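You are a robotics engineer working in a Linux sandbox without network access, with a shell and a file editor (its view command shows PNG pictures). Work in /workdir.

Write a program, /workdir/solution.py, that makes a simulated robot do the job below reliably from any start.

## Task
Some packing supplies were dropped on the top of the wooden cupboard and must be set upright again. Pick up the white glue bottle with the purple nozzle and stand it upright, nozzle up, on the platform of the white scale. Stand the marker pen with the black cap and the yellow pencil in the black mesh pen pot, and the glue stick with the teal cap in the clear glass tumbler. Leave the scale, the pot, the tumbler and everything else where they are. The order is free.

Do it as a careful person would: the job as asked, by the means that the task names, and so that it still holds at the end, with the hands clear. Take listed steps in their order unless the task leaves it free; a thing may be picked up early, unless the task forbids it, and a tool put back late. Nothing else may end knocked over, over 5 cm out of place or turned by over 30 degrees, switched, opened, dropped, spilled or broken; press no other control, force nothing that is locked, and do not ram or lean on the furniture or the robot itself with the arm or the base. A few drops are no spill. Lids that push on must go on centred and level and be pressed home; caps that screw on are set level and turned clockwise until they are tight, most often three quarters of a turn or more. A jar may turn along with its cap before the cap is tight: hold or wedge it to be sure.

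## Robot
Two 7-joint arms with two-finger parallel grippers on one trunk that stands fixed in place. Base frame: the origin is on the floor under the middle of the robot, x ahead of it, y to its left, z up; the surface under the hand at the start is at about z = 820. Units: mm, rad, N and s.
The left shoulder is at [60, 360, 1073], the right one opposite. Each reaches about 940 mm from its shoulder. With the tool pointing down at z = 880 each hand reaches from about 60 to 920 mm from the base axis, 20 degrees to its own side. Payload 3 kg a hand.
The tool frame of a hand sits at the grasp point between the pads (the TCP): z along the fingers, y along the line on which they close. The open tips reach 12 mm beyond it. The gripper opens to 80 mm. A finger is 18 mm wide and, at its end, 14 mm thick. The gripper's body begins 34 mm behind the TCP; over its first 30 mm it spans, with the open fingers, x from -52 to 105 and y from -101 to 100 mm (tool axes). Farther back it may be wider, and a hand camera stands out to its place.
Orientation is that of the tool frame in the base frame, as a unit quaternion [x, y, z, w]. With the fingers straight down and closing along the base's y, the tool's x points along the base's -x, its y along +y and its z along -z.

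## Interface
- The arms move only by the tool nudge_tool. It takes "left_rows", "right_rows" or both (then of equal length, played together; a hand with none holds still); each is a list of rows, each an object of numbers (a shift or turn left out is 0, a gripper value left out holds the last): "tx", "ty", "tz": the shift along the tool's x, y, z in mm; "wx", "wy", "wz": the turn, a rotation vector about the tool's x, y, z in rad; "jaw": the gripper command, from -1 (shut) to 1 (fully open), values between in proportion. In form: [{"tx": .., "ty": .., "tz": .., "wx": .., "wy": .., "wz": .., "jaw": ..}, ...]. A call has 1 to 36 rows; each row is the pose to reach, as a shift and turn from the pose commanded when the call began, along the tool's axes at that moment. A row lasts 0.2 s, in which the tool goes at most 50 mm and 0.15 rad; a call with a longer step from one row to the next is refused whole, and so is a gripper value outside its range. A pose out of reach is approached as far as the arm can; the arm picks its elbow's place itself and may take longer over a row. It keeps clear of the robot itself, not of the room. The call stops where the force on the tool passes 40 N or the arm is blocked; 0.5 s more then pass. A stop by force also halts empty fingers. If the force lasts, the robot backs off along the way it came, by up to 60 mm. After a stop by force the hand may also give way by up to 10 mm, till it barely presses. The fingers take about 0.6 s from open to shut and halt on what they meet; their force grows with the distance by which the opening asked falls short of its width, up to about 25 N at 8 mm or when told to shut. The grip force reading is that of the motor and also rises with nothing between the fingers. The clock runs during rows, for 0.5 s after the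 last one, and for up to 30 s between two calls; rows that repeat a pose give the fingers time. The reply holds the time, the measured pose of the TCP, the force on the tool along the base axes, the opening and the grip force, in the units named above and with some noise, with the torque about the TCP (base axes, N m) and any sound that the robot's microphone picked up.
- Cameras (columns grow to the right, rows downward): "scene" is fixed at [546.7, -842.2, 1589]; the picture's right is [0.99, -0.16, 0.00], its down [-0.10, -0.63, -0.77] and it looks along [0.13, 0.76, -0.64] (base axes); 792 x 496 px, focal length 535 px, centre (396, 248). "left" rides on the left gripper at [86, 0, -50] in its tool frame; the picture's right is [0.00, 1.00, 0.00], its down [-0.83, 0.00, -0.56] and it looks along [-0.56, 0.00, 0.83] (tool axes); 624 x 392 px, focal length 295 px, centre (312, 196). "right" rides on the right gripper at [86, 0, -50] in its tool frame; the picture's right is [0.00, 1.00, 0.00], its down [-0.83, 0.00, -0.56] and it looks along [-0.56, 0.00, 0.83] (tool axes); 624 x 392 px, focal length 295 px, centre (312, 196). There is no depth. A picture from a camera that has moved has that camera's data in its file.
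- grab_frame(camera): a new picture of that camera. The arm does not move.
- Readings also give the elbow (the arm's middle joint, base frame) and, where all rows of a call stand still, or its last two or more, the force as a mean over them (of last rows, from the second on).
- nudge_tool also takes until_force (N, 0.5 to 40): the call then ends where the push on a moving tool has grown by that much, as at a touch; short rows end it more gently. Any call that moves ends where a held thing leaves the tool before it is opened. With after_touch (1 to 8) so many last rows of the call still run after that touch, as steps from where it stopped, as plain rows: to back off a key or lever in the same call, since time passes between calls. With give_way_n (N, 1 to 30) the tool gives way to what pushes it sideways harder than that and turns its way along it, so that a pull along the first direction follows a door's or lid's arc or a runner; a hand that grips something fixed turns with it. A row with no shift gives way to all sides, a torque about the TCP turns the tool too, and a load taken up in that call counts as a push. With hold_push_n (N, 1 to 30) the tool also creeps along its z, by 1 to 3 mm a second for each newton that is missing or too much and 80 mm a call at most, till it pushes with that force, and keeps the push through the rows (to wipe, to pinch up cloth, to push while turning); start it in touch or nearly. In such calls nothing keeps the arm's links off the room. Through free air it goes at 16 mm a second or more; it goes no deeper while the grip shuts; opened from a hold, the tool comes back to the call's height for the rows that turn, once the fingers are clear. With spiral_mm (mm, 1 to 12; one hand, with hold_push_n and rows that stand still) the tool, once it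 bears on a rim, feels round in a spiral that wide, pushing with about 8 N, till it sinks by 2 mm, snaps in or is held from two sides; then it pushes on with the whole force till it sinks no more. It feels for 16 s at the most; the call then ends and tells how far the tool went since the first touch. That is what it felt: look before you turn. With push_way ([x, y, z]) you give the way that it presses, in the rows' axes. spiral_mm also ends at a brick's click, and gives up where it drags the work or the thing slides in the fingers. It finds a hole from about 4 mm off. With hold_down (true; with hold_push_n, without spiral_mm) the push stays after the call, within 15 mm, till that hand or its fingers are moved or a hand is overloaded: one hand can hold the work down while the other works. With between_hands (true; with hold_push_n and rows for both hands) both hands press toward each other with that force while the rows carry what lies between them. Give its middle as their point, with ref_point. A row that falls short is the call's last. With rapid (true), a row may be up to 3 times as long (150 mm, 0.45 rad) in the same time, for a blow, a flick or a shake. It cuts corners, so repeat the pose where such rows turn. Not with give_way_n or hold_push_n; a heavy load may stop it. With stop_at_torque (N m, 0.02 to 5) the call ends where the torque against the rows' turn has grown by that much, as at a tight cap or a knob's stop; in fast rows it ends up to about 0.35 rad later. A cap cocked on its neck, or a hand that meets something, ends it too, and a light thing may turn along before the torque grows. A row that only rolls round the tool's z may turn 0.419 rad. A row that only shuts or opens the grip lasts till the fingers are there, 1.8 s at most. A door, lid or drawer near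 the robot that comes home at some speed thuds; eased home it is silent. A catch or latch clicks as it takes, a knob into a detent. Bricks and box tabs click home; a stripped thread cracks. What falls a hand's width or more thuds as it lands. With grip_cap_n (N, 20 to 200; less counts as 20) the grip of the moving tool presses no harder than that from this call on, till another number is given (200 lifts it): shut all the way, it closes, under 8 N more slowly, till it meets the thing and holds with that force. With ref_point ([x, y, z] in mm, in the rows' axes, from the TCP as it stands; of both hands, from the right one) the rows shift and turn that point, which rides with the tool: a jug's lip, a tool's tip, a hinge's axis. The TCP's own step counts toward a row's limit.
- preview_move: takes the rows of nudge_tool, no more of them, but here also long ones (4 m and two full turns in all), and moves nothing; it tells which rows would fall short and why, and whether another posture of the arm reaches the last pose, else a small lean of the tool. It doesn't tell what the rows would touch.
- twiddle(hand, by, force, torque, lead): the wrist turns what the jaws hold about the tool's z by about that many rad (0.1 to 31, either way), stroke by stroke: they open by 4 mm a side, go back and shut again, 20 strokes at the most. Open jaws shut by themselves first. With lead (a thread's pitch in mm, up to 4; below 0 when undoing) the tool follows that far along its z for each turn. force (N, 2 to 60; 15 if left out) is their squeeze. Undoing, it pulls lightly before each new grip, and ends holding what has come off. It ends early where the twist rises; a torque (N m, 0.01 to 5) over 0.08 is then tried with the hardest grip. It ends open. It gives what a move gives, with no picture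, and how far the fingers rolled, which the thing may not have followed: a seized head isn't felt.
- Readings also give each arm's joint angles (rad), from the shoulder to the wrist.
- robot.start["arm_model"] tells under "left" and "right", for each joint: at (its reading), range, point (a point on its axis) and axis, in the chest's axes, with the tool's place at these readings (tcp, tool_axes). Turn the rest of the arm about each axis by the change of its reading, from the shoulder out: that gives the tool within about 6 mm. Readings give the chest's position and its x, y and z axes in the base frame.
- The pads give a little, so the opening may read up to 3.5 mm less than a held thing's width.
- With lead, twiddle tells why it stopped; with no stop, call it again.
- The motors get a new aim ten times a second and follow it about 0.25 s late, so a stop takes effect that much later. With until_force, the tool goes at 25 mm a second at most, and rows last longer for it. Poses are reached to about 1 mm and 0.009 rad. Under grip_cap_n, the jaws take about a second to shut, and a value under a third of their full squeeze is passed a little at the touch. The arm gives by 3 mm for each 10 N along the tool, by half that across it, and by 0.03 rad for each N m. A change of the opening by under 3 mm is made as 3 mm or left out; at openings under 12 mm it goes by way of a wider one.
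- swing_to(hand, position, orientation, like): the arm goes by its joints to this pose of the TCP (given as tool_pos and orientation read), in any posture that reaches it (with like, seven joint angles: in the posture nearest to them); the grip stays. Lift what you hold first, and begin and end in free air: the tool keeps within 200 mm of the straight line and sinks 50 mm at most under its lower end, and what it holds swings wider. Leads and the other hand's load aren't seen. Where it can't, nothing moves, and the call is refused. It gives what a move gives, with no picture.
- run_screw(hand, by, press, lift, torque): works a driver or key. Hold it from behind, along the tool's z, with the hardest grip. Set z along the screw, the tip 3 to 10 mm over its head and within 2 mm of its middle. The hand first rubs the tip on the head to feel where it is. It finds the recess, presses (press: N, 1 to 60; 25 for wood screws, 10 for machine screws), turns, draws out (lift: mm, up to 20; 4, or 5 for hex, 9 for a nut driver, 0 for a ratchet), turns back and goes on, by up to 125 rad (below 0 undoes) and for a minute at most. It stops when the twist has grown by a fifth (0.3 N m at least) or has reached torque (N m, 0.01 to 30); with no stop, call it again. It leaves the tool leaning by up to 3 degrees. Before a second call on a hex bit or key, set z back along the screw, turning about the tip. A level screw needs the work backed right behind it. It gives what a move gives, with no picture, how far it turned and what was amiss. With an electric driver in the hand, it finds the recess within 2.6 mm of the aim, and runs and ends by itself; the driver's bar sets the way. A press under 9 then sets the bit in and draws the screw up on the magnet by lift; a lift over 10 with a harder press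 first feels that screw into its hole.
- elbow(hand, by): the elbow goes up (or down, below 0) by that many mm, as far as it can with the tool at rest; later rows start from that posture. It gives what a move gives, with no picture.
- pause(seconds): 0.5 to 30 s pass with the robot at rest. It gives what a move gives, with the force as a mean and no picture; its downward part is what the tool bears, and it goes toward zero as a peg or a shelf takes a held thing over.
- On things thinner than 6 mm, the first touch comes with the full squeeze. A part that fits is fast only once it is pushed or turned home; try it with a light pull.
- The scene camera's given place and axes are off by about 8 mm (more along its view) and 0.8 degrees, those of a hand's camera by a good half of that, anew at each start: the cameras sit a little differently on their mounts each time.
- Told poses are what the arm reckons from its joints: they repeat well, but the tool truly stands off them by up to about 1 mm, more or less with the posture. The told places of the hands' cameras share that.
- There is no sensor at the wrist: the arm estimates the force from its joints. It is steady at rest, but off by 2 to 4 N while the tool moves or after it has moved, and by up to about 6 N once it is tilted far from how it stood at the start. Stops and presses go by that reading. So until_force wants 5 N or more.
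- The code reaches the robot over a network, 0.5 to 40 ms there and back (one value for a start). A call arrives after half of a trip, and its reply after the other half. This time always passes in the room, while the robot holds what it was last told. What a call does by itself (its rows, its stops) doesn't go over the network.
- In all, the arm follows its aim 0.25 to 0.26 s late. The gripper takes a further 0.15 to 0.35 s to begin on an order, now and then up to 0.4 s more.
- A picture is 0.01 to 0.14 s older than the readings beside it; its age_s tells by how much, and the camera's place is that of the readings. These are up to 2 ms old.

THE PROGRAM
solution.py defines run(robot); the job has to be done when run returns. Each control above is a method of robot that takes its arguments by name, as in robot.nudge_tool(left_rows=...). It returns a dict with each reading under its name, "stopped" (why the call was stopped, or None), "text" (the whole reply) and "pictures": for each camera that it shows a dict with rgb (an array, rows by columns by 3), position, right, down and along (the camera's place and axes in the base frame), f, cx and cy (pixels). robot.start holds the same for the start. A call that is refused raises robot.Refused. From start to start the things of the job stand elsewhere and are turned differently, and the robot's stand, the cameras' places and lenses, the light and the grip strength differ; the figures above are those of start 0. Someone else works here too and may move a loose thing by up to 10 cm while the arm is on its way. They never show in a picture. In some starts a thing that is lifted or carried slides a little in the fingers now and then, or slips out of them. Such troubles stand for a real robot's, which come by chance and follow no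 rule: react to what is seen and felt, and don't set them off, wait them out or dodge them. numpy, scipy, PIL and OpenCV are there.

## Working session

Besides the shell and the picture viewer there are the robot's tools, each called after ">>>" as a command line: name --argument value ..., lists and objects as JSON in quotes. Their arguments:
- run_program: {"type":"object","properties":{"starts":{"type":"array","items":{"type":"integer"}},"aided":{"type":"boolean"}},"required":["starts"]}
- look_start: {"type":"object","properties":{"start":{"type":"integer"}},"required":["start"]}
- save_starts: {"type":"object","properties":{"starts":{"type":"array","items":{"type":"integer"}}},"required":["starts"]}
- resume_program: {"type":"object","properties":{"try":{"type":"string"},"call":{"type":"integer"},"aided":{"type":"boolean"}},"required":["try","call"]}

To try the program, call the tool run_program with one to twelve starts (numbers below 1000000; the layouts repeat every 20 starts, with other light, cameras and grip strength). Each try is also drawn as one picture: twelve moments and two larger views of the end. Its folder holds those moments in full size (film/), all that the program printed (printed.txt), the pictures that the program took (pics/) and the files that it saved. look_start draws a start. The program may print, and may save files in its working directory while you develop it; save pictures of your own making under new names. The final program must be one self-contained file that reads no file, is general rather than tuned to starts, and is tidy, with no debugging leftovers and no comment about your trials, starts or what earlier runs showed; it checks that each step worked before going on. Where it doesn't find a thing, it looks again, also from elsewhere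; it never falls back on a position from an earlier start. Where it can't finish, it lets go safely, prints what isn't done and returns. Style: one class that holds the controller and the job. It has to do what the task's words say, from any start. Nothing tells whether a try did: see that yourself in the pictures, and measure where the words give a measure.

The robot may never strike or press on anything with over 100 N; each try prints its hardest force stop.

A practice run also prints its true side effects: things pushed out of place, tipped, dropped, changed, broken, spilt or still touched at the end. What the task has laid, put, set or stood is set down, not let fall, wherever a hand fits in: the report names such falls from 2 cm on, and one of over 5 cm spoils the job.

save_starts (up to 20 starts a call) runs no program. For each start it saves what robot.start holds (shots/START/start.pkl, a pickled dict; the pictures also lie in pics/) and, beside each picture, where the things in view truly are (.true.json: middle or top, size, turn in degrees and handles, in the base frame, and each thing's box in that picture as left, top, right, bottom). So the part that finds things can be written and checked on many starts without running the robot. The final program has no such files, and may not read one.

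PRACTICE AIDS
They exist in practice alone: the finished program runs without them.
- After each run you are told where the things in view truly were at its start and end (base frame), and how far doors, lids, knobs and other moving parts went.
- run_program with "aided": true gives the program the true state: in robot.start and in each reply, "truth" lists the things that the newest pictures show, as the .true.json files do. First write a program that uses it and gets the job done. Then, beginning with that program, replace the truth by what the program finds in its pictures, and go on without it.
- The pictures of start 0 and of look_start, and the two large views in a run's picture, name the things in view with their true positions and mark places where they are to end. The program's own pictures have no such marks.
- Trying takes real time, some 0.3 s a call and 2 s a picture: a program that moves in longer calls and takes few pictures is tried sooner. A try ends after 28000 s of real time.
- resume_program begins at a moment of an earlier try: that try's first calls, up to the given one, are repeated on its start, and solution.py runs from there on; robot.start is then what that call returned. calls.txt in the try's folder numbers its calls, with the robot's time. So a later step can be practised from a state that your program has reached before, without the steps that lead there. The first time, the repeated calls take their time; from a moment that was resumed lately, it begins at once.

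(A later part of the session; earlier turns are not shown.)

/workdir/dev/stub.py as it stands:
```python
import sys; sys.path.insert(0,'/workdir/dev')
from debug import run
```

>>> run_program --starts '[262,263,266,269,275,276,277,278,267,261,271,272]'

```text
start 262: the program ran to its end; ended at 654 s after 382 calls; force stops 0; side effects: none; picture: runs/024_start262/film.png
truly, at the start (base frame, mm): craft glue bottle middle [643.0, -387.0, 841.0], turned -174.0 degrees; kitchen scale pan top [714.0, 250.0, 838.0], turned -90.0 degrees; glue stick middle [729.0, 509.0, 868.0], turned -143.0 degrees; tumbler middle [757.0, -384.0, 866.0], turned 131.0 degrees; pencil middle [717.0, -10.0, 824.0], turned 0.0 degrees; pen pot middle [782.0, -211.0, 869.0], turned -11.0 degrees; marker pen middle [642.0, 478.0, 829.0], turned 49.0 degrees; kitchen scale tare button middle [610.0, 195.0, 839.0], slid to -0.0 (shut 0.0, open 2.0); lid middle [876.0, -510.0, 1030.0], turned 0.0 degrees; dispatch card middle [626.0, -140.0, 821.0], turned -85.0 degrees; kitchen scale middle [696.0, 250.0, 829.0], turned -90.0 degrees; dispatch card middle [616.0, 20.0, 821.0], turned -90.0 degrees; ball of twine middle [719.0, -524.0, 855.0], turned 0.0 degrees; water bottle middle [876.0, -510.0, 926.0], turned 0.0 degrees; ink pad middle [826.0, -70.0, 828.0], turned -90.0 degrees; rubber stamp middle [776.0, 50.0, 859.0], turned -90.0 degrees
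truly, at the end (base frame, mm): craft glue bottle middle [711.0, 251.0, 925.0], turned 151.0 degrees; kitchen scale pan top [714.0, 250.0, 838.0], turned -90.0 degrees; glue stick middle [757.0, -384.0, 880.0], turned 39.0 degrees; tumbler middle [757.0, -384.0, 866.0], turned 131.0 degrees; pencil middle [801.0, -206.0, 896.0], turned -130.0 degrees; pen pot middle [782.0, -211.0, 869.0], turned -11.0 degrees; marker pen middle [792.0, -198.0, 890.0], turned 48.0 degrees; ball of twine middle [719.0, -524.0, 855.0], turned 0.0 degrees; desk fan vanes middle [801.0, 720.0, 1085.0], turned to 0.0 degrees (shut 0.0, open 180.0); lid middle [876.0, -510.0, 1030.0], turned 0.0 degrees; kitchen scale tare button middle [610.0, 195.0, 839.0], slid to -0.0 (shut 0.0, open 2.0)
truly, parts that move: kitchen scale tare button slides from 0 (shut) to 2 (open) mm: -0 at the start, -0 to -0 on the way, -0 at the end; desk fan vanes turns from 0 (shut) to 180 (open) degrees: 0 at the start, 0 to 0 on the way, 0 at the end; desk fan speed dial turns from 0 (shut) to 120 (open) degrees: 0 at the start, 0 to 0 on the way, 0 at the end; top packing cupboard drawer slides from 0 (shut) to 348 (open) mm: 0 at the start, 0 to 0 on the way, 0 at the end

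start 263: the program ran to its end; ended at 609 s after 372 calls; force stops 0; side effects: none; picture: runs/024_start263/film.png
truly, at the start (base frame, mm): craft glue bottle middle [818.0, -259.0, 841.0], turned 2.0 degrees; kitchen scale pan top [814.0, 350.0, 838.0], turned -90.0 degrees; glue stick middle [902.0, 507.0, 868.0], turned -60.0 degrees; tumbler middle [960.0, -265.0, 866.0], turned -60.0 degrees; pencil middle [817.0, 90.0, 824.0], turned 0.0 degrees; pen pot middle [862.0, -153.0, 869.0], turned 86.0 degrees; marker pen middle [700.0, 511.0, 829.0], turned 27.0 degrees; kitchen scale tare button middle [710.0, 295.0, 839.0], slid to -0.0 (shut 0.0, open 2.0); kitchen scale middle [796.0, 350.0, 829.0], turned -90.0 degrees; dispatch card middle [716.0, 120.0, 821.0], turned -90.0 degrees; lid middle [976.0, -410.0, 1030.0], turned 0.0 degrees; dispatch card middle [726.0, -40.0, 821.0], turned -85.0 degrees; ball of twine middle [819.0, -424.0, 855.0], turned 0.0 degrees
truly, at the end (base frame, mm): craft glue bottle middle [813.0, 350.0, 925.0], turned -33.0 degrees; glue stick middle [958.0, -266.0, 880.0], turned -77.0 degrees; tumbler middle [960.0, -265.0, 866.0], turned -60.0 degrees; pencil middle [866.0, -136.0, 896.0], turned -132.0 degrees; pen pot middle [862.0, -153.0, 869.0], turned 87.0 degrees; marker pen middle [877.0, -142.0, 890.0], turned 42.0 degrees; kitchen scale tare button middle [710.0, 295.0, 839.0], slid to -0.0 (shut 0.0, open 2.0)
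truly, parts that move: kitchen scale tare button slides from 0 (shut) to 2 (open) mm: -0 at the start, -0 to -0 on the way, -0 at the end; desk fan vanes turns from 0 (shut) to 180 (open) degrees: 0 at the start, 0 to 0 on the way, 0 at the end; desk fan speed dial turns from 0 (shut) to 120 (open) degrees: 0 at the start, 0 to 0 on the way, 0 at the end; top packing cupboard drawer slides from 0 (shut) to 348 (open) mm: 0 at the start, 0 to 0 on the way, 0 at the end; right packing cupboard door turns from 0 (shut) to 108 (open) degrees: 0 at the start, 0 to 0 on the way, 0 at the end
Trouble with the glue bottle: the glue bottle slipped out of the fingers.
Trouble with the pencil: the pencil slipped out of the fingers.

start 266: the program ran to its end; ended at 782 s after 478 calls; force stops 0; side effects: none; picture: runs/024_start266/film.png
truly, at the start (base frame, mm): craft glue bottle middle [705.0, -348.0, 841.0], turned 8.0 degrees; kitchen scale pan top [714.0, 250.0, 838.0], turned -90.0 degrees; glue stick middle [617.0, 594.0, 868.0], turned 161.0 degrees; tumbler middle [928.0, -392.0, 866.0], turned 132.0 degrees; pencil middle [717.0, -10.0, 824.0], turned 0.0 degrees; pen pot middle [797.0, -382.0, 869.0], turned -75.0 degrees; marker pen middle [762.0, 425.0, 829.0], turned 109.0 degrees; kitchen scale tare button middle [610.0, 195.0, 839.0], slid to -0.0 (shut 0.0, open 2.0); kitchen scale middle [696.0, 250.0, 829.0], turned -90.0 degrees; dispatch card middle [626.0, -140.0, 821.0], turned -85.0 degrees; dispatch card middle [616.0, 20.0, 821.0], turned -90.0 degrees; rubber stamp middle [776.0, 50.0, 859.0], turned -90.0 degrees
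truly, at the end (base frame, mm): craft glue bottle middle [715.0, 255.0, 925.0], turned 2.0 degrees; kitchen scale pan top [714.0, 250.0, 838.0], turned -90.0 degrees; glue stick middle [716.0, 467.0, 833.0], turned -159.0 degrees; tumbler middle [928.0, -392.0, 866.0], turned 132.0 degrees; pencil middle [805.0, -366.0, 895.0], turned -150.0 degrees; pen pot middle [797.0, -381.0, 869.0], turned -75.0 degrees; marker pen middle [805.0, -382.0, 885.0], turned 26.0 degrees; ball of twine middle [719.0, -524.0, 855.0], turned 0.0 degrees; desk fan vanes middle [801.0, 720.0, 1085.0], turned to 0.0 degrees (shut 0.0, open 180.0); lid middle [876.0, -510.0, 1030.0], turned 0.0 degrees; kitchen scale tare button middle [610.0, 195.0, 839.0], slid to -0.0 (shut 0.0, open 2.0)
truly, parts that move: kitchen scale tare button slides from 0 (shut) to 2 (open) mm: -0 at the start, -0 to -0 on the way, -0 at the end; desk fan vanes turns from 0 (shut) to 180 (open) degrees: 0 at the start, 0 to 0 on the way, 0 at the end; desk fan speed dial turns from 0 (shut) to 120 (open) degrees: 0 at the start, 0 to 0 on the way, 0 at the end; right packing cupboard door turns from 0 (shut) to 108 (open) degrees: 0 at the start, 0 to 0 on the way, 0 at the end
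Trouble with the glue stick: the glue stick slipped out of the fingers.
Trouble with the glue bottle: the glue bottle does not come to rest.
Trouble with the marker: the marker slipped out of the fingers.
Trouble with the marker: the marker slipped out of the fingers.
Trouble with the marker: the marker slipped out of the fingers.
Not done: the glue stick is not in its place at the tumbler.

start 269: the program ran to its end; ended at 459 s after 275 calls; force stops 0; side effects: none; picture: runs/024_start269/film.png
truly, at the start (base frame, mm): craft glue bottle middle [768.0, -307.0, 841.0], turned 3.0 degrees; kitchen scale pan top [764.0, 300.0, 838.0], turned -90.0 degrees; glue stick middle [897.0, 593.0, 868.0], turned 71.0 degrees; tumbler middle [961.0, -271.0, 866.0], turned 74.0 degrees; pencil middle [767.0, 40.0, 824.0], turned 0.0 degrees; pen pot middle [765.0, -164.0, 869.0], turned 89.0 degrees; marker pen middle [805.0, 470.0, 829.0], turned -176.0 degrees; kitchen scale tare button middle [660.0, 245.0, 839.0], slid to -0.0 (shut 0.0, open 2.0); kitchen scale middle [746.0, 300.0, 829.0], turned -90.0 degrees; lid middle [926.0, -460.0, 1030.0], turned 0.0 degrees; dispatch card middle [676.0, -90.0, 821.0], turned -85.0 degrees
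truly, at the end (base frame, mm): craft glue bottle middle [762.0, 299.0, 925.0], turned -22.0 degrees; kitchen scale pan top [764.0, 300.0, 838.0], turned -90.0 degrees; glue stick middle [960.0, -270.0, 880.0], turned -75.0 degrees; tumbler middle [961.0, -271.0, 866.0], turned 74.0 degrees; pencil middle [763.0, -181.0, 895.0], turned 108.0 degrees; pen pot middle [765.0, -164.0, 869.0], turned 89.0 degrees; marker pen middle [774.0, -179.0, 890.0], turned -68.0 degrees; ball of twine middle [769.0, -474.0, 855.0], turned 0.0 degrees; kitchen scale tare button middle [660.0, 245.0, 839.0], slid to -0.0 (shut 0.0, open 2.0)
truly, parts that move: kitchen scale tare button slides from 0 (shut) to 2 (open) mm: -0 at the start, -0 to -0 on the way, -0 at the end; desk fan vanes turns from 0 (shut) to 180 (open) degrees: 0 at the start, 0 to 0 on the way, 0 at the end; desk fan speed dial turns from 0 (shut) to 120 (open) degrees: 0 at the start, 0 to 0 on the way, 0 at the end; right packing cupboard door turns from 0 (shut) to 108 (open) degrees: 0 at the start, 0 to 0 on the way, 0 at the end; top packing cupboard drawer slides from 0 (shut) to 348 (open) mm: 0 at the start, 0 to 0 on the way, 0 at the end

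start 275: the program ran to its end; ended at 516 s after 299 calls; force stops 0; side effects: none; picture: runs/024_start275/film.png
truly, at the start (base frame, mm): craft glue bottle middle [718.0, -459.0, 841.0], turned 2.0 degrees; kitchen scale pan top [714.0, 150.0, 838.0], turned -90.0 degrees; glue stick middle [844.0, 225.0, 868.0], turned -97.0 degrees; tumbler middle [777.0, -417.0, 866.0], turned -79.0 degrees; pencil middle [717.0, -110.0, 824.0], turned 0.0 degrees; pen pot middle [939.0, -397.0, 869.0], turned -173.0 degrees; marker pen middle [608.0, 566.0, 829.0], turned -158.0 degrees; kitchen scale tare button middle [610.0, 95.0, 839.0], slid to -0.0 (shut 0.0, open 2.0); dispatch card middle [626.0, -240.0, 821.0], turned -85.0 degrees; kitchen scale middle [696.0, 150.0, 829.0], turned -90.0 degrees; dispatch card middle [616.0, -80.0, 821.0], turned -90.0 degrees; ink pad middle [826.0, -170.0, 828.0], turned -90.0 degrees; rubber stamp middle [776.0, -50.0, 859.0], turned -90.0 degrees
truly, at the end (base frame, mm): craft glue bottle middle [713.0, 150.0, 925.0], turned -94.0 degrees; kitchen scale pan top [714.0, 150.0, 838.0], turned -90.0 degrees; glue stick middle [777.0, -418.0, 880.0], turned -69.0 degrees; tumbler middle [777.0, -417.0, 866.0], turned -79.0 degrees; pencil middle [951.0, -381.0, 897.0], turned -171.0 degrees; pen pot middle [939.0, -397.0, 869.0], turned -173.0 degrees; marker pen middle [935.0, -397.0, 891.0], turned -28.0 degrees; desk fan vanes middle [801.0, 620.0, 1085.0], turned to 0.0 degrees (shut 0.0, open 180.0); ball of twine middle [719.0, -624.0, 855.0], turned 0.0 degrees; lid middle [876.0, -610.0, 1030.0], turned 0.0 degrees; dispatch card middle [626.0, -240.0, 821.0], turned -85.0 degrees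; desk fan speed dial middle [773.0, 613.0, 867.0], turned to 0.0 degrees (shut 0.0, open 120.0)
truly, parts that move: kitchen scale tare button slides from 0 (shut) to 2 (open) mm: -0 at the start, -0 to -0 on the way, -0 at the end; desk fan vanes turns from 0 (shut) to 180 (open) degrees: 0 at the start, 0 to 0 on the way, 0 at the end; desk fan speed dial turns from 0 (shut) to 120 (open) degrees: 0 at the start, 0 to 0 on the way, 0 at the end; right packing cupboard door turns from 0 (shut) to 108 (open) degrees: 0 at the start, 0 to 0 on the way, 0 at the end; top packing cupboard drawer slides from 0 (shut) to 348 (open) mm: 0 at the start, 0 to 0 on the way, 0 at the end

start 276: the program ran to its end; ended at 564 s after 338 calls; force stops 0; side effects: none; picture: runs/024_start276/film.png
truly, at the start (base frame, mm): craft glue bottle middle [718.0, -559.0, 841.0], turned 2.0 degrees; kitchen scale pan top [714.0, 50.0, 838.0], turned -90.0 degrees; glue stick middle [965.0, 288.0, 868.0], turned -107.0 degrees; tumbler middle [627.0, -542.0, 866.0], turned 91.0 degrees; pencil middle [717.0, -210.0, 824.0], turned 0.0 degrees; pen pot middle [780.0, -475.0, 869.0], turned 73.0 degrees; marker pen middle [642.0, 348.0, 829.0], turned 65.0 degrees; kitchen scale middle [696.0, 50.0, 829.0], turned -90.0 degrees; kitchen scale tare button middle [610.0, -5.0, 839.0], slid to -0.0 (shut 0.0, open 2.0); dispatch card middle [626.0, -340.0, 821.0], turned -85.0 degrees; dispatch card middle [616.0, -180.0, 821.0], turned -90.0 degrees; tape dispenser middle [906.0, 230.0, 856.0], turned -90.0 degrees; desk fan plug middle [988.0, 340.0, 990.0], turned -90.0 degrees; rubber stamp middle [776.0, -150.0, 859.0], turned -90.0 degrees; sponge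 middle [920.0, 20.0, 836.0]; desk fan vanes middle [801.0, 520.0, 1085.0], turned to 0.0 degrees (shut 0.0, open 180.0)
truly, at the end (base frame, mm): craft glue bottle middle [721.0, 47.0, 925.0], turned -113.0 degrees; kitchen scale pan top [714.0, 50.0, 838.0], turned -90.0 degrees; glue stick middle [626.0, -543.0, 880.0], turned 179.0 degrees; tumbler middle [627.0, -542.0, 866.0], turned 91.0 degrees; pencil middle [795.0, -466.0, 895.0], turned -121.0 degrees; pen pot middle [780.0, -475.0, 869.0], turned 74.0 degrees; marker pen middle [786.0, -459.0, 890.0], turned 70.0 degrees; desk fan vanes middle [801.0, 520.0, 1085.0], turned to 0.0 degrees (shut 0.0, open 180.0); dispatch card middle [626.0, -340.0, 821.0], turned -85.0 degrees; desk fan speed dial middle [773.0, 513.0, 867.0], turned to 0.0 degrees (shut 0.0, open 120.0); desk fan middle [841.0, 531.0, 1019.0], turned -75.0 degrees
truly, parts that move: kitchen scale tare button slides from 0 (shut) to 2 (open) mm: -0 at the start, -0 to -0 on the way, -0 at the end; desk fan vanes turns from 0 (shut) to 180 (open) degrees: 0 at the start, 0 to 0 on the way, 0 at the end; desk fan speed dial turns from 0 (shut) to 120 (open) degrees: 0 at the start, 0 to 0 on the way, 0 at the end; top packing cupboard drawer slides from 0 (shut) to 348 (open) mm: 0 at the start, 0 to 0 on the way, 0 at the end; left packing cupboard door turns from 0 (shut) to 108 (open) degrees: 0 at the start, 0 to 0 on the way, 0 at the end

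start 277: the program ran to its end; ended at 380 s after 217 calls; force stops 0; side effects: none; picture: runs/024_start277/film.png
truly, at the start (base frame, mm): craft glue bottle middle [718.0, -359.0, 841.0], turned 2.0 degrees; kitchen scale pan top [714.0, 250.0, 838.0], turned -90.0 degrees; glue stick middle [897.0, 284.0, 868.0], turned -34.0 degrees; tumbler middle [953.0, -340.0, 866.0], turned -135.0 degrees; pencil middle [717.0, -10.0, 824.0], turned 0.0 degrees; pen pot middle [633.0, -256.0, 869.0], turned 164.0 degrees; marker pen middle [658.0, 489.0, 829.0], turned 129.0 degrees; kitchen scale tare button middle [610.0, 195.0, 839.0], slid to -0.0 (shut 0.0, open 2.0); kitchen scale middle [696.0, 250.0, 829.0], turned -90.0 degrees; dispatch card middle [626.0, -140.0, 821.0], turned -85.0 degrees; dispatch card middle [616.0, 20.0, 821.0], turned -90.0 degrees; rubber stamp middle [776.0, 50.0, 859.0], turned -90.0 degrees; lid middle [876.0, -510.0, 1030.0], turned 0.0 degrees
truly, at the end (base frame, mm): craft glue bottle middle [715.0, 248.0, 925.0], turned -81.0 degrees; kitchen scale pan top [714.0, 250.0, 838.0], turned -90.0 degrees; glue stick middle [954.0, -341.0, 880.0], turned 155.0 degrees; tumbler middle [953.0, -340.0, 866.0], turned -135.0 degrees; pencil middle [626.0, -271.0, 895.0], turned 84.0 degrees; pen pot middle [633.0, -256.0, 869.0], turned 165.0 degrees; marker pen middle [637.0, -272.0, 890.0], turned -82.0 degrees; ball of twine middle [719.0, -524.0, 855.0], turned 0.0 degrees; desk fan vanes middle [801.0, 720.0, 1085.0], turned to 0.0 degrees (shut 0.0, open 180.0); lid middle [876.0, -510.0, 1030.0], turned 0.0 degrees; kitchen scale tare button middle [610.0, 195.0, 839.0], slid to -0.0 (shut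 0.0, open 2.0)
truly, parts that move: kitchen scale tare button slides from 0 (shut) to 2 (open) mm: -0 at the start, -0 to -0 on the way, -0 at the end; desk fan vanes turns from 0 (shut) to 180 (open) degrees: 0 at the start, 0 to 0 on the way, 0 at the end; desk fan speed dial turns from 0 (shut) to 120 (open) degrees: 0 at the start, 0 to 0 on the way, 0 at the end
Trouble with the glue stick: the glue stick slipped out of the fingers.

start 278: the program ran to its end; ended at 615 s after 367 calls; force stops 0; side effects: none; picture: runs/024_start278/film.png
truly, at the start (base frame, mm): craft glue bottle middle [718.0, -359.0, 841.0], turned 2.0 degrees; kitchen scale pan top [714.0, 250.0, 838.0], turned -90.0 degrees; glue stick middle [635.0, 545.0, 868.0], turned 39.0 degrees; tumbler middle [922.0, -388.0, 866.0], turned 125.0 degrees; pencil middle [717.0, -10.0, 824.0], turned 0.0 degrees; pen pot middle [883.0, -213.0, 869.0], turned -88.0 degrees; marker pen middle [655.0, 419.0, 829.0], turned -150.0 degrees; kitchen scale tare button middle [610.0, 195.0, 839.0], slid to -0.0 (shut 0.0, open 2.0); kitchen scale middle [696.0, 250.0, 829.0], turned -90.0 degrees; dispatch card middle [626.0, -140.0, 821.0], turned -85.0 degrees; lid middle [876.0, -510.0, 1030.0], turned 0.0 degrees; ink pad middle [826.0, -70.0, 828.0], turned -90.0 degrees; dispatch card middle [616.0, 20.0, 821.0], turned -90.0 degrees; rubber stamp middle [776.0, 50.0, 859.0], turned -90.0 degrees; ball of twine middle [719.0, -524.0, 855.0], turned 0.0 degrees
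truly, at the end (base frame, mm): craft glue bottle middle [710.0, 249.0, 925.0], turned -18.0 degrees; kitchen scale pan top [714.0, 250.0, 838.0], turned -90.0 degrees; glue stick middle [920.0, -386.0, 880.0], turned -108.0 degrees; tumbler middle [922.0, -388.0, 866.0], turned 126.0 degrees; pencil middle [900.0, -210.0, 896.0], turned -143.0 degrees; pen pot middle [883.0, -213.0, 869.0], turned -88.0 degrees; marker pen middle [895.0, -201.0, 889.0], turned 52.0 degrees; ball of twine middle [719.0, -524.0, 855.0], turned 0.0 degrees; desk fan vanes middle [801.0, 720.0, 1085.0], turned to 0.0 degrees (shut 0.0, open 180.0); lid middle [876.0, -510.0, 1030.0], turned 0.0 degrees; kitchen scale tare button middle [610.0, 195.0, 839.0], slid to -0.0 (shut 0.0, open 2.0)
truly, parts that move: kitchen scale tare button slides from 0 (shut) to 2 (open) mm: -0 at the start, -0 to -0 on the way, -0 at the end; desk fan vanes turns from 0 (shut) to 180 (open) degrees: 0 at the start, 0 to 0 on the way, 0 at the end; desk fan speed dial turns from 0 (shut) to 120 (open) degrees: 0 at the start, 0 to 0 on the way, 0 at the end; top packing cupboard drawer slides from 0 (shut) to 348 (open) mm: 0 at the start, 0 to 0 on the way, 0 at the end

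start 267: the program ran to its end; ended at 639 s after 377 calls; force stops 0; side effects: none; picture: runs/024_start267/film.png
truly, at the start (base frame, mm): craft glue bottle middle [790.0, -258.0, 841.0], turned -17.0 degrees; kitchen scale pan top [764.0, 350.0, 838.0], turned -90.0 degrees; glue stick middle [897.0, 550.0, 868.0], turned 65.0 degrees; tumbler middle [936.0, -217.0, 866.0], turned -43.0 degrees; pencil middle [767.0, 90.0, 824.0], turned 0.0 degrees; pen pot middle [740.0, -180.0, 869.0], turned 77.0 degrees; marker pen middle [670.0, 574.0, 829.0], turned 144.0 degrees; kitchen scale tare button middle [660.0, 295.0, 839.0], slid to -0.0 (shut 0.0, open 2.0); kitchen scale middle [746.0, 350.0, 829.0], turned -90.0 degrees; lid middle [926.0, -410.0, 1030.0], turned 0.0 degrees; dispatch card middle [666.0, 120.0, 821.0], turned -90.0 degrees; rubber stamp middle [826.0, 150.0, 859.0], turned -90.0 degrees; dispatch card middle [676.0, -40.0, 821.0], turned -85.0 degrees; ball of twine middle [769.0, -424.0, 855.0], turned 0.0 degrees
truly, at the end (base frame, mm): craft glue bottle middle [762.0, 349.0, 925.0], turned -19.0 degrees; glue stick middle [935.0, -217.0, 880.0], turned 64.0 degrees; tumbler middle [936.0, -217.0, 866.0], turned -43.0 degrees; pencil middle [734.0, -164.0, 896.0], turned -101.0 degrees; pen pot middle [740.0, -180.0, 869.0], turned 77.0 degrees; marker pen middle [745.0, -184.0, 885.0], turned -68.0 degrees; kitchen scale tare button middle [660.0, 295.0, 839.0], slid to -0.0 (shut 0.0, open 2.0); ball of twine middle [769.0, -424.0, 855.0], turned 0.0 degrees; kitchen scale middle [746.0, 350.0, 829.0], turned -90.0 degrees
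truly, parts that move: kitchen scale tare button slides from 0 (shut) to 2 (open) mm: -0 at the start, -0 to -0 on the way, -0 at the end; desk fan vanes turns from 0 (shut) to 180 (open) degrees: 0 at the start, 0 to 0 on the way, 0 at the end; desk fan speed dial turns from 0 (shut) to 120 (open) degrees: 0 at the start, 0 to 0 on the way, 0 at the end; top packing cupboard drawer slides from 0 (shut) to 348 (open) mm: 0 at the start, 0 to 0 on the way, 0 at the end; right packing cupboard door turns from 0 (shut) to 108 (open) degrees: 0 at the start, 0 to 0 on the way, 0 at the end; left packing cupboard door turns from 0 (shut) to 108 (open) degrees: 0 at the start, 0 to 0 on the way, 0 at the end
Trouble with the glue bottle: the glue bottle slipped out of the fingers.
Trouble with the glue bottle: the glue bottle slipped out of the fingers.
Trouble with the marker: the marker slipped out of the fingers.
Trouble with the pencil: the pencil slipped out of the fingers.
Trouble with the pencil: the pencil slipped out of the fingers.

start 261: the program ran to its end; ended at 398 s after 234 calls; force stops 0; side effects: none; picture: runs/024_start261/film.png
truly, at the start (base frame, mm): craft glue bottle middle [744.0, -362.0, 841.0], turned -19.0 degrees; kitchen scale pan top [714.0, 250.0, 838.0], turned -90.0 degrees; glue stick middle [670.0, 480.0, 868.0], turned 87.0 degrees; tumbler middle [855.0, -294.0, 866.0], turned 74.0 degrees; pencil middle [717.0, -10.0, 824.0], turned 0.0 degrees; pen pot middle [693.0, -265.0, 869.0], turned -51.0 degrees; marker pen middle [573.0, 416.0, 829.0], turned 51.0 degrees; kitchen scale tare button middle [610.0, 195.0, 839.0], slid to -0.0 (shut 0.0, open 2.0); dispatch card middle [626.0, -140.0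, 821.0], turned -85.0 degrees; kitchen scale middle [696.0, 250.0, 829.0], turned -90.0 degrees; dispatch card middle [616.0, 20.0, 821.0], turned -90.0 degrees; ink pad middle [826.0, -70.0, 828.0], turned -90.0 degrees; rubber stamp middle [776.0, 50.0, 859.0], turned -90.0 degrees
truly, at the end (base frame, mm): craft glue bottle middle [714.0, 251.0, 925.0], turned -23.0 degrees; kitchen scale pan top [714.0, 250.0, 838.0], turned -90.0 degrees; glue stick middle [853.0, -294.0, 880.0], turned -34.0 degrees; tumbler middle [855.0, -294.0, 866.0], turned 74.0 degrees; pencil middle [688.0, -250.0, 896.0], turned -51.0 degrees; pen pot middle [693.0, -266.0, 869.0], turned -51.0 degrees; marker pen middle [688.0, -274.0, 886.0], turned -67.0 degrees; ball of twine middle [719.0, -524.0, 855.0], turned 0.0 degrees; desk fan vanes middle [801.0, 720.0, 1085.0], turned to 0.0 degrees (shut 0.0, open 180.0); lid middle [876.0, -510.0, 1030.0], turned 0.0 degrees; kitchen scale tare button middle [610.0, 195.0, 839.0], slid to -0.0 (shut 0.0, open 2.0)
truly, parts that move: kitchen scale tare button slides from 0 (shut) to 2 (open) mm: -0 at the start, -0 to -0 on the way, -0 at the end; desk fan vanes turns from 0 (shut) to 180 (open) degrees: 0 at the start, 0 to 0 on the way, 0 at the end; desk fan speed dial turns from 0 (shut) to 120 (open) degrees: 0 at the start, 0 to 0 on the way, 0 at the end; top packing cupboard drawer slides from 0 (shut) to 348 (open) mm: 0 at the start, 0 to 0 on the way, 0 at the end; right packing cupboard door turns from 0 (shut) to 108 (open) degrees: 0 at the start, 0 to 0 on the way, 0 at the end

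start 271: the program ran to its end; ended at 447 s after 259 calls; force stops 0; side effects: none; picture: runs/024_start271/film.png
truly, at the start (base frame, mm): craft glue bottle middle [720.0, -292.0, 895.0], turned 5.0 degrees; kitchen scale pan top [714.0, 350.0, 838.0], turned -90.0 degrees; glue stick middle [793.0, 493.0, 868.0], turned -103.0 degrees; tumbler middle [714.0, -218.0, 866.0], turned 130.0 degrees; pencil middle [717.0, 90.0, 824.0], turned 0.0 degrees; pen pot middle [838.0, -226.0, 869.0], turned -107.0 degrees; marker pen middle [549.0, 442.0, 829.0], turned -90.0 degrees; kitchen scale tare button middle [610.0, 295.0, 839.0], slid to -0.0 (shut 0.0, open 2.0); kitchen scale middle [696.0, 350.0, 829.0], turned -90.0 degrees; lid middle [876.0, -410.0, 1030.0], turned 0.0 degrees; dispatch card middle [616.0, 120.0, 821.0], turned -90.0 degrees; ball of twine middle [719.0, -424.0, 855.0], turned 0.0 degrees; rubber stamp middle [776.0, 150.0, 859.0], turned -90.0 degrees; dispatch card middle [626.0, -40.0, 821.0], turned -85.0 degrees; water bottle middle [876.0, -410.0, 926.0], turned 0.0 degrees
truly, at the end (base frame, mm): craft glue bottle middle [713.0, 349.0, 925.0], turned -20.0 degrees; kitchen scale pan top [714.0, 350.0, 838.0], turned -90.0 degrees; glue stick middle [712.0, -218.0, 880.0], turned -177.0 degrees; tumbler middle [714.0, -218.0, 866.0], turned 130.0 degrees; pencil middle [841.0, -206.0, 897.0], turned -138.0 degrees; pen pot middle [838.0, -226.0, 869.0], turned -107.0 degrees; marker pen middle [851.0, -215.0, 890.0], turned 40.0 degrees; kitchen scale tare button middle [610.0, 295.0, 839.0], slid to -0.0 (shut 0.0, open 2.0); ball of twine middle [719.0, -424.0, 855.0], turned 0.0 degrees;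 kitchen scale middle [696.0, 350.0, 829.0], turned -90.0 degrees; lid middle [876.0, -410.0, 1030.0], turned 0.0 degrees
truly, parts that move: kitchen scale tare button slides from 0 (shut) to 2 (open) mm: -0 at the start, -0 to -0 on the way, -0 at the end; desk fan speed dial turns from 0 (shut) to 120 (open) degrees: 0 at the start, 0 to 0 on the way, 0 at the end; desk fan vanes turns from 0 (shut) to 180 (open) degrees: 0 at the start, 0 to 0 on the way, 0 at the end; top packing cupboard drawer slides from 0 (shut) to 348 (open) mm: 0 at the start, 0 to 0 on the way, 0 at the end

start 272: the program ran to its end; ended at 456 s after 268 calls; force stops 0; side effects: none; picture: runs/024_start272/film.png
truly, at the start (base frame, mm): craft glue bottle middle [734.0, -424.0, 906.0], turned -9.0 degrees; kitchen scale pan top [714.0, 250.0, 838.0], turned -90.0 degrees; glue stick middle [666.0, 460.0, 868.0], turned -99.0 degrees; tumbler middle [727.0, -361.0, 866.0], turned 134.0 degrees; pencil middle [717.0, -10.0, 824.0], turned 0.0 degrees; pen pot middle [865.0, -187.0, 869.0], turned 76.0 degrees; marker pen middle [562.0, 471.0, 829.0], turned -105.0 degrees; dispatch card middle [626.0, -140.0, 821.0], turned -85.0 degrees; ink pad middle [826.0, -70.0, 828.0], turned -90.0 degrees; dispatch card middle [616.0, 20.0, 821.0], turned -90.0 degrees; lid middle [876.0, -510.0, 1030.0], turned 0.0 degrees; rubber stamp middle [776.0, 50.0, 859.0], turned -90.0 degrees; kitchen scale tare button middle [610.0, 195.0, 839.0], slid to -0.0 (shut 0.0, open 2.0); ball of twine middle [719.0, -524.0, 855.0], turned 0.0 degrees; water bottle middle [876.0, -510.0, 926.0], turned 0.0 degrees; kitchen scale middle [696.0, 250.0, 829.0], turned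 -90.0 degrees
truly, at the end (base frame, mm): craft glue bottle middle [713.0, 250.0, 925.0], turned 0.0 degrees; kitchen scale pan top [714.0, 250.0, 838.0], turned -90.0 degrees; glue stick middle [726.0, -361.0, 880.0], turned -166.0 degrees; tumbler middle [727.0, -361.0, 866.0], turned 134.0 degrees; pencil middle [869.0, -205.0, 896.0], turned 141.0 degrees; pen pot middle [865.0, -186.0, 869.0], turned 76.0 degrees; marker pen middle [870.0, -188.0, 885.0], turned -41.0 degrees; ball of twine middle [719.0, -524.0, 855.0], turned 0.0 degrees; desk fan vanes middle [801.0, 720.0, 1085.0], turned to 0.0 degrees (shut 0.0, open 180.0); lid middle [876.0, -510.0, 1030.0], turned 0.0 degrees
truly, parts that move: kitchen scale tare button slides from 0 (shut) to 2 (open) mm: -0 at the start, -0 to -0 on the way, -0 at the end; desk fan vanes turns from 0 (shut) to 180 (open) degrees: 0 at the start, 0 to 0 on the way, 0 at the end; desk fan speed dial turns from 0 (shut) to 120 (open) degrees: 0 at the start, 0 to 0 on the way, 0 at the end
Trouble with the glue stick: the glue stick slipped out of the fingers.
Trouble with the marker: the marker slipped out of the fingers.
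```

```bash
cd /workdir; cmp solution.py dev/bak/sol_023.py && echo "solution = sol_023"; ls runs/024_start266 runs/024_start266/pics | head -30; ls runs/024_start266/pics | wc -l; cat dev/sh.py; cat dev/t33.py; awk 'NR>=38 && NR<=135' runs/024_start266/calls.txt | awk '{printf "%s:%s:%s ", $1,$2,substr($4,1,2)}'
```

```text
solution = sol_023
runs/024_start266:
calls.txt
film
film.png
pics
printed.txt
solution.py

runs/024_start266/pics:
000_left.json
000_left.png
000_right.json
000_right.png
000_scene.json
000_scene.png
003_left.json
003_left.png
004_right.json
004_right.png
008_left.json
008_left.png
009_right.json
009_right.png
012_left.json
012_left.png
013_right.json
013_right.png
017_left.json
017_left.png
018_right.json
282
import cv2,numpy as np,os,sys
def sheet(d,ids,out,n=3,sc=.66):
    d='/workdir/runs/'+d+'/pics/'; ims=[]
    for f in sorted(os.listdir(d)):
        if f.endswith('png') and int(f[:3]) in ids:
            im=cv2.resize(cv2.imread(d+f),None,fx=sc,fy=sc,interpolation=cv2.INTER_AREA); cv2.putText(im,f[:-4],(5,20),0,.6,(0,255,255),2); ims.append(im)
    while len(ims)%n: ims.append(ims[0]*0)
    cv2.imwrite('/workdir/view/'+out+'.png',np.vstack([np.hstack(ims[i:i+n]) for i in range(0,len(ims),n)]))
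if __name__=='__main__': sheet(sys.argv[1],[int(a) for a in sys.argv[2].split(',')],sys.argv[3])
from t31 import *
from lib import sheet
T=Try('021_start220','022_start220'); W=T.W; S=M.SHAPES['glue bottle']
rec=[r for r in T.R.recs if r[0]=='grip' and r[2]['held'].name=='glue bottle']
g=[r for r in rec if r[2]['held'].hand=='left'][0][2]['held'].grasp; print(g.pose.round(2)); G=g.pose; ims=[]
for ids in [(215,216),(220,221),(226,227),(232,233),(238,239),(243,244),(251,252),(256,257),(262,263),(268,269),(274,275),(279,280)]:
    vs=T.views(ids,[62,80]); tool=vs[0].tool; P0=tool@np.linalg.inv(G); P,q=M.fit_held(S,P0,tool,vs)
    if q>.4: G=np.linalg.inv(P)@tool
    print(ids,'tool',tool[:3,3],'q%.2f'%q,'tilt %.1f -> %.1f'%(M.tilt_of(P0[:3,2]),M.tilt_of(P[:3,2])),'low %.1f -> %.1f'%(M.lowest(S,P0)-W.z,M.lowest(S,P)-W.z),P[:3,3],[round(M.fit(S,P,[v],M.loose(1e-3,1e-5),True,(3,))[1],2) for v in vs])
    if ids[0] in(220,232,256): ims+=[rv.draw(v,[('glue bottle',P,(0,255,0))]) for v in vs]
sheet(ims,'a',2,1.0,list(range(6)))
38:48.4:sw 39:49.4:pa 40:49.4:gr 41:80.6:nu 42:82.2:sw 43:84.5:sw 44:86.7:sw 45:87.7:pa 46:87.8:gr 47:90.4:nu 48:93.8:nu 49:94.8:pa 50:94.8:gr 51:96.5:nu 52:98.2:nu 53:99.9:nu 54:107.6:nu 55:109.2:nu 56:110.9:nu 57:113.2:sw 58:114.2:pa 59:114.2:gr 60:116.3:sw 61:117.3:pa 62:117.4:gr 63:121.5:sw 64:122.5:pa 65:122.5:gr 66:124.3:sw 67:125.3:pa 68:125.4:gr 69:126.7:sw 70:127.7:pa 71:127.7:gr 72:131.3:sw 73:132.3:pa 74:132.4:gr 75:134.2:sw 76:135.2:pa 77:135.2:gr 78:139.4:sw 79:140.4:pa 80:140.4:gr 81:142.5:sw 82:143.5:pa 83:143.5:gr 84:144.8:sw 85:145.8:pa 86:145.8:gr 87:148.7:sw 88:149.8:pa 89:149.8:gr 90:151.2:sw 91:152.2:pa 92:152.2:gr 93:161.1:sw 94:162.1:pa 95:162.1:gr 96:163.4:sw 97:164.5:pa 98:164.5:gr 99:165.9:sw 100:166.9:pa 101:166.9:gr 102:168.7:sw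 103:169.7:pa 104:169.8:gr 105:171.2:sw 106:172.2:pa 107:172.3:gr 108:177.0:nu 109:178.6:sw 110:180.2:sw 111:181.3:pa 112:181.3:gr 113:183.0:nu 114:186.4:nu 115:187.4:pa 116:187.4:gr 117:189.3:nu 118:191.0:nu 119:192.5:nu 120:198.5:nu 121:201.4:sw 122:203.2:sw 123:206.0:sw 124:207.0:pa 125:207.1:gr 126:207.1:gr 127:208.9:nu 128:212.0:nu 129:213.0:pa 130:213.0:gr 131:213.1:gr 132:216.0:nu 133:216.8:nu 134:217.9:sw 135:218.9:pa 
```

View /workdir/runs/024_start266/film.png

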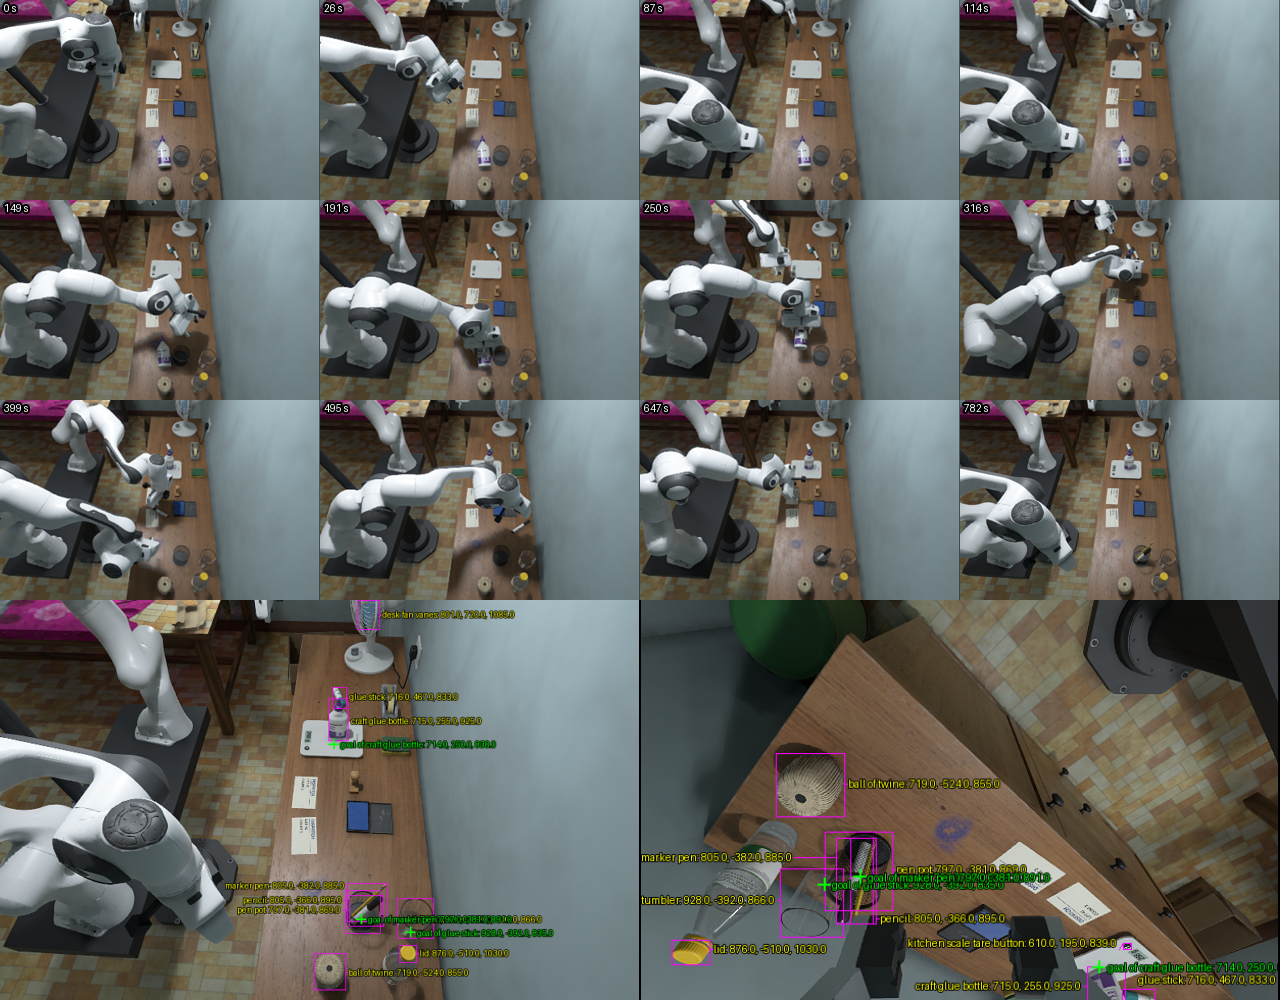

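```bash
cd /workdir; cp dev/stub.py solution.py
```

```text
(no output)
```

>>> run_program --starts '[266]' --aided true

```text
start 266: the program ran to its end; ended at 498 s after 285 calls; force stops 0; side effects: none; picture: runs/025_start266/film.png
truly, at the start (base frame, mm): craft glue bottle middle [705.0, -348.0, 841.0], turned 8.0 degrees; kitchen scale pan top [714.0, 250.0, 838.0], turned -90.0 degrees; glue stick middle [617.0, 594.0, 868.0], turned 161.0 degrees; tumbler middle [928.0, -392.0, 866.0], turned 132.0 degrees; pencil middle [717.0, -10.0, 824.0], turned 0.0 degrees; pen pot middle [797.0, -382.0, 869.0], turned -75.0 degrees; marker pen middle [762.0, 425.0, 829.0], turned 109.0 degrees; kitchen scale tare button middle [610.0, 195.0, 839.0], slid to -0.0 (shut 0.0, open 2.0); kitchen scale middle [696.0, 250.0, 829.0], turned -90.0 degrees; dispatch card middle [626.0, -140.0, 821.0], turned -85.0 degrees; dispatch card middle [616.0, 20.0, 821.0], turned -90.0 degrees; rubber stamp middle [776.0, 50.0, 859.0], turned -90.0 degrees
truly, at the end (base frame, mm): craft glue bottle middle [715.0, 255.0, 925.0], turned -5.0 degrees; kitchen scale pan top [714.0, 250.0, 838.0], turned -90.0 degrees; glue stick middle [928.0, -392.0, 880.0], turned 100.0 degrees; tumbler middle [928.0, -392.0, 866.0], turned 132.0 degrees; pencil middle [816.0, -381.0, 896.0], turned 146.0 degrees; pen pot middle [797.0, -382.0, 869.0], turned -75.0 degrees; marker pen middle [808.0, -392.0, 889.0], turned -35.0 degrees; ball of twine middle [719.0, -524.0, 855.0], turned 0.0 degrees; desk fan vanes middle [801.0, 720.0, 1085.0], turned to 0.0 degrees (shut 0.0, open 180.0); lid middle [876.0, -510.0, 1030.0], turned 0.0 degrees;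 kitchen scale tare button middle [610.0, 195.0, 839.0], slid to -0.0 (shut 0.0, open 2.0)
truly, parts that move: kitchen scale tare button slides from 0 (shut) to 2 (open) mm: -0 at the start, -0 to -0 on the way, -0 at the end; desk fan vanes turns from 0 (shut) to 180 (open) degrees: 0 at the start, 0 to 0 on the way, 0 at the end; desk fan speed dial turns from 0 (shut) to 120 (open) degrees: 0 at the start, 0 to 0 on the way, 0 at the end; top packing cupboard drawer slides from 0 (shut) to 348 (open) mm: 0 at the start, 0 to 0 on the way, 0 at the end
Trouble with the marker: the marker slipped out of the fingers.
```

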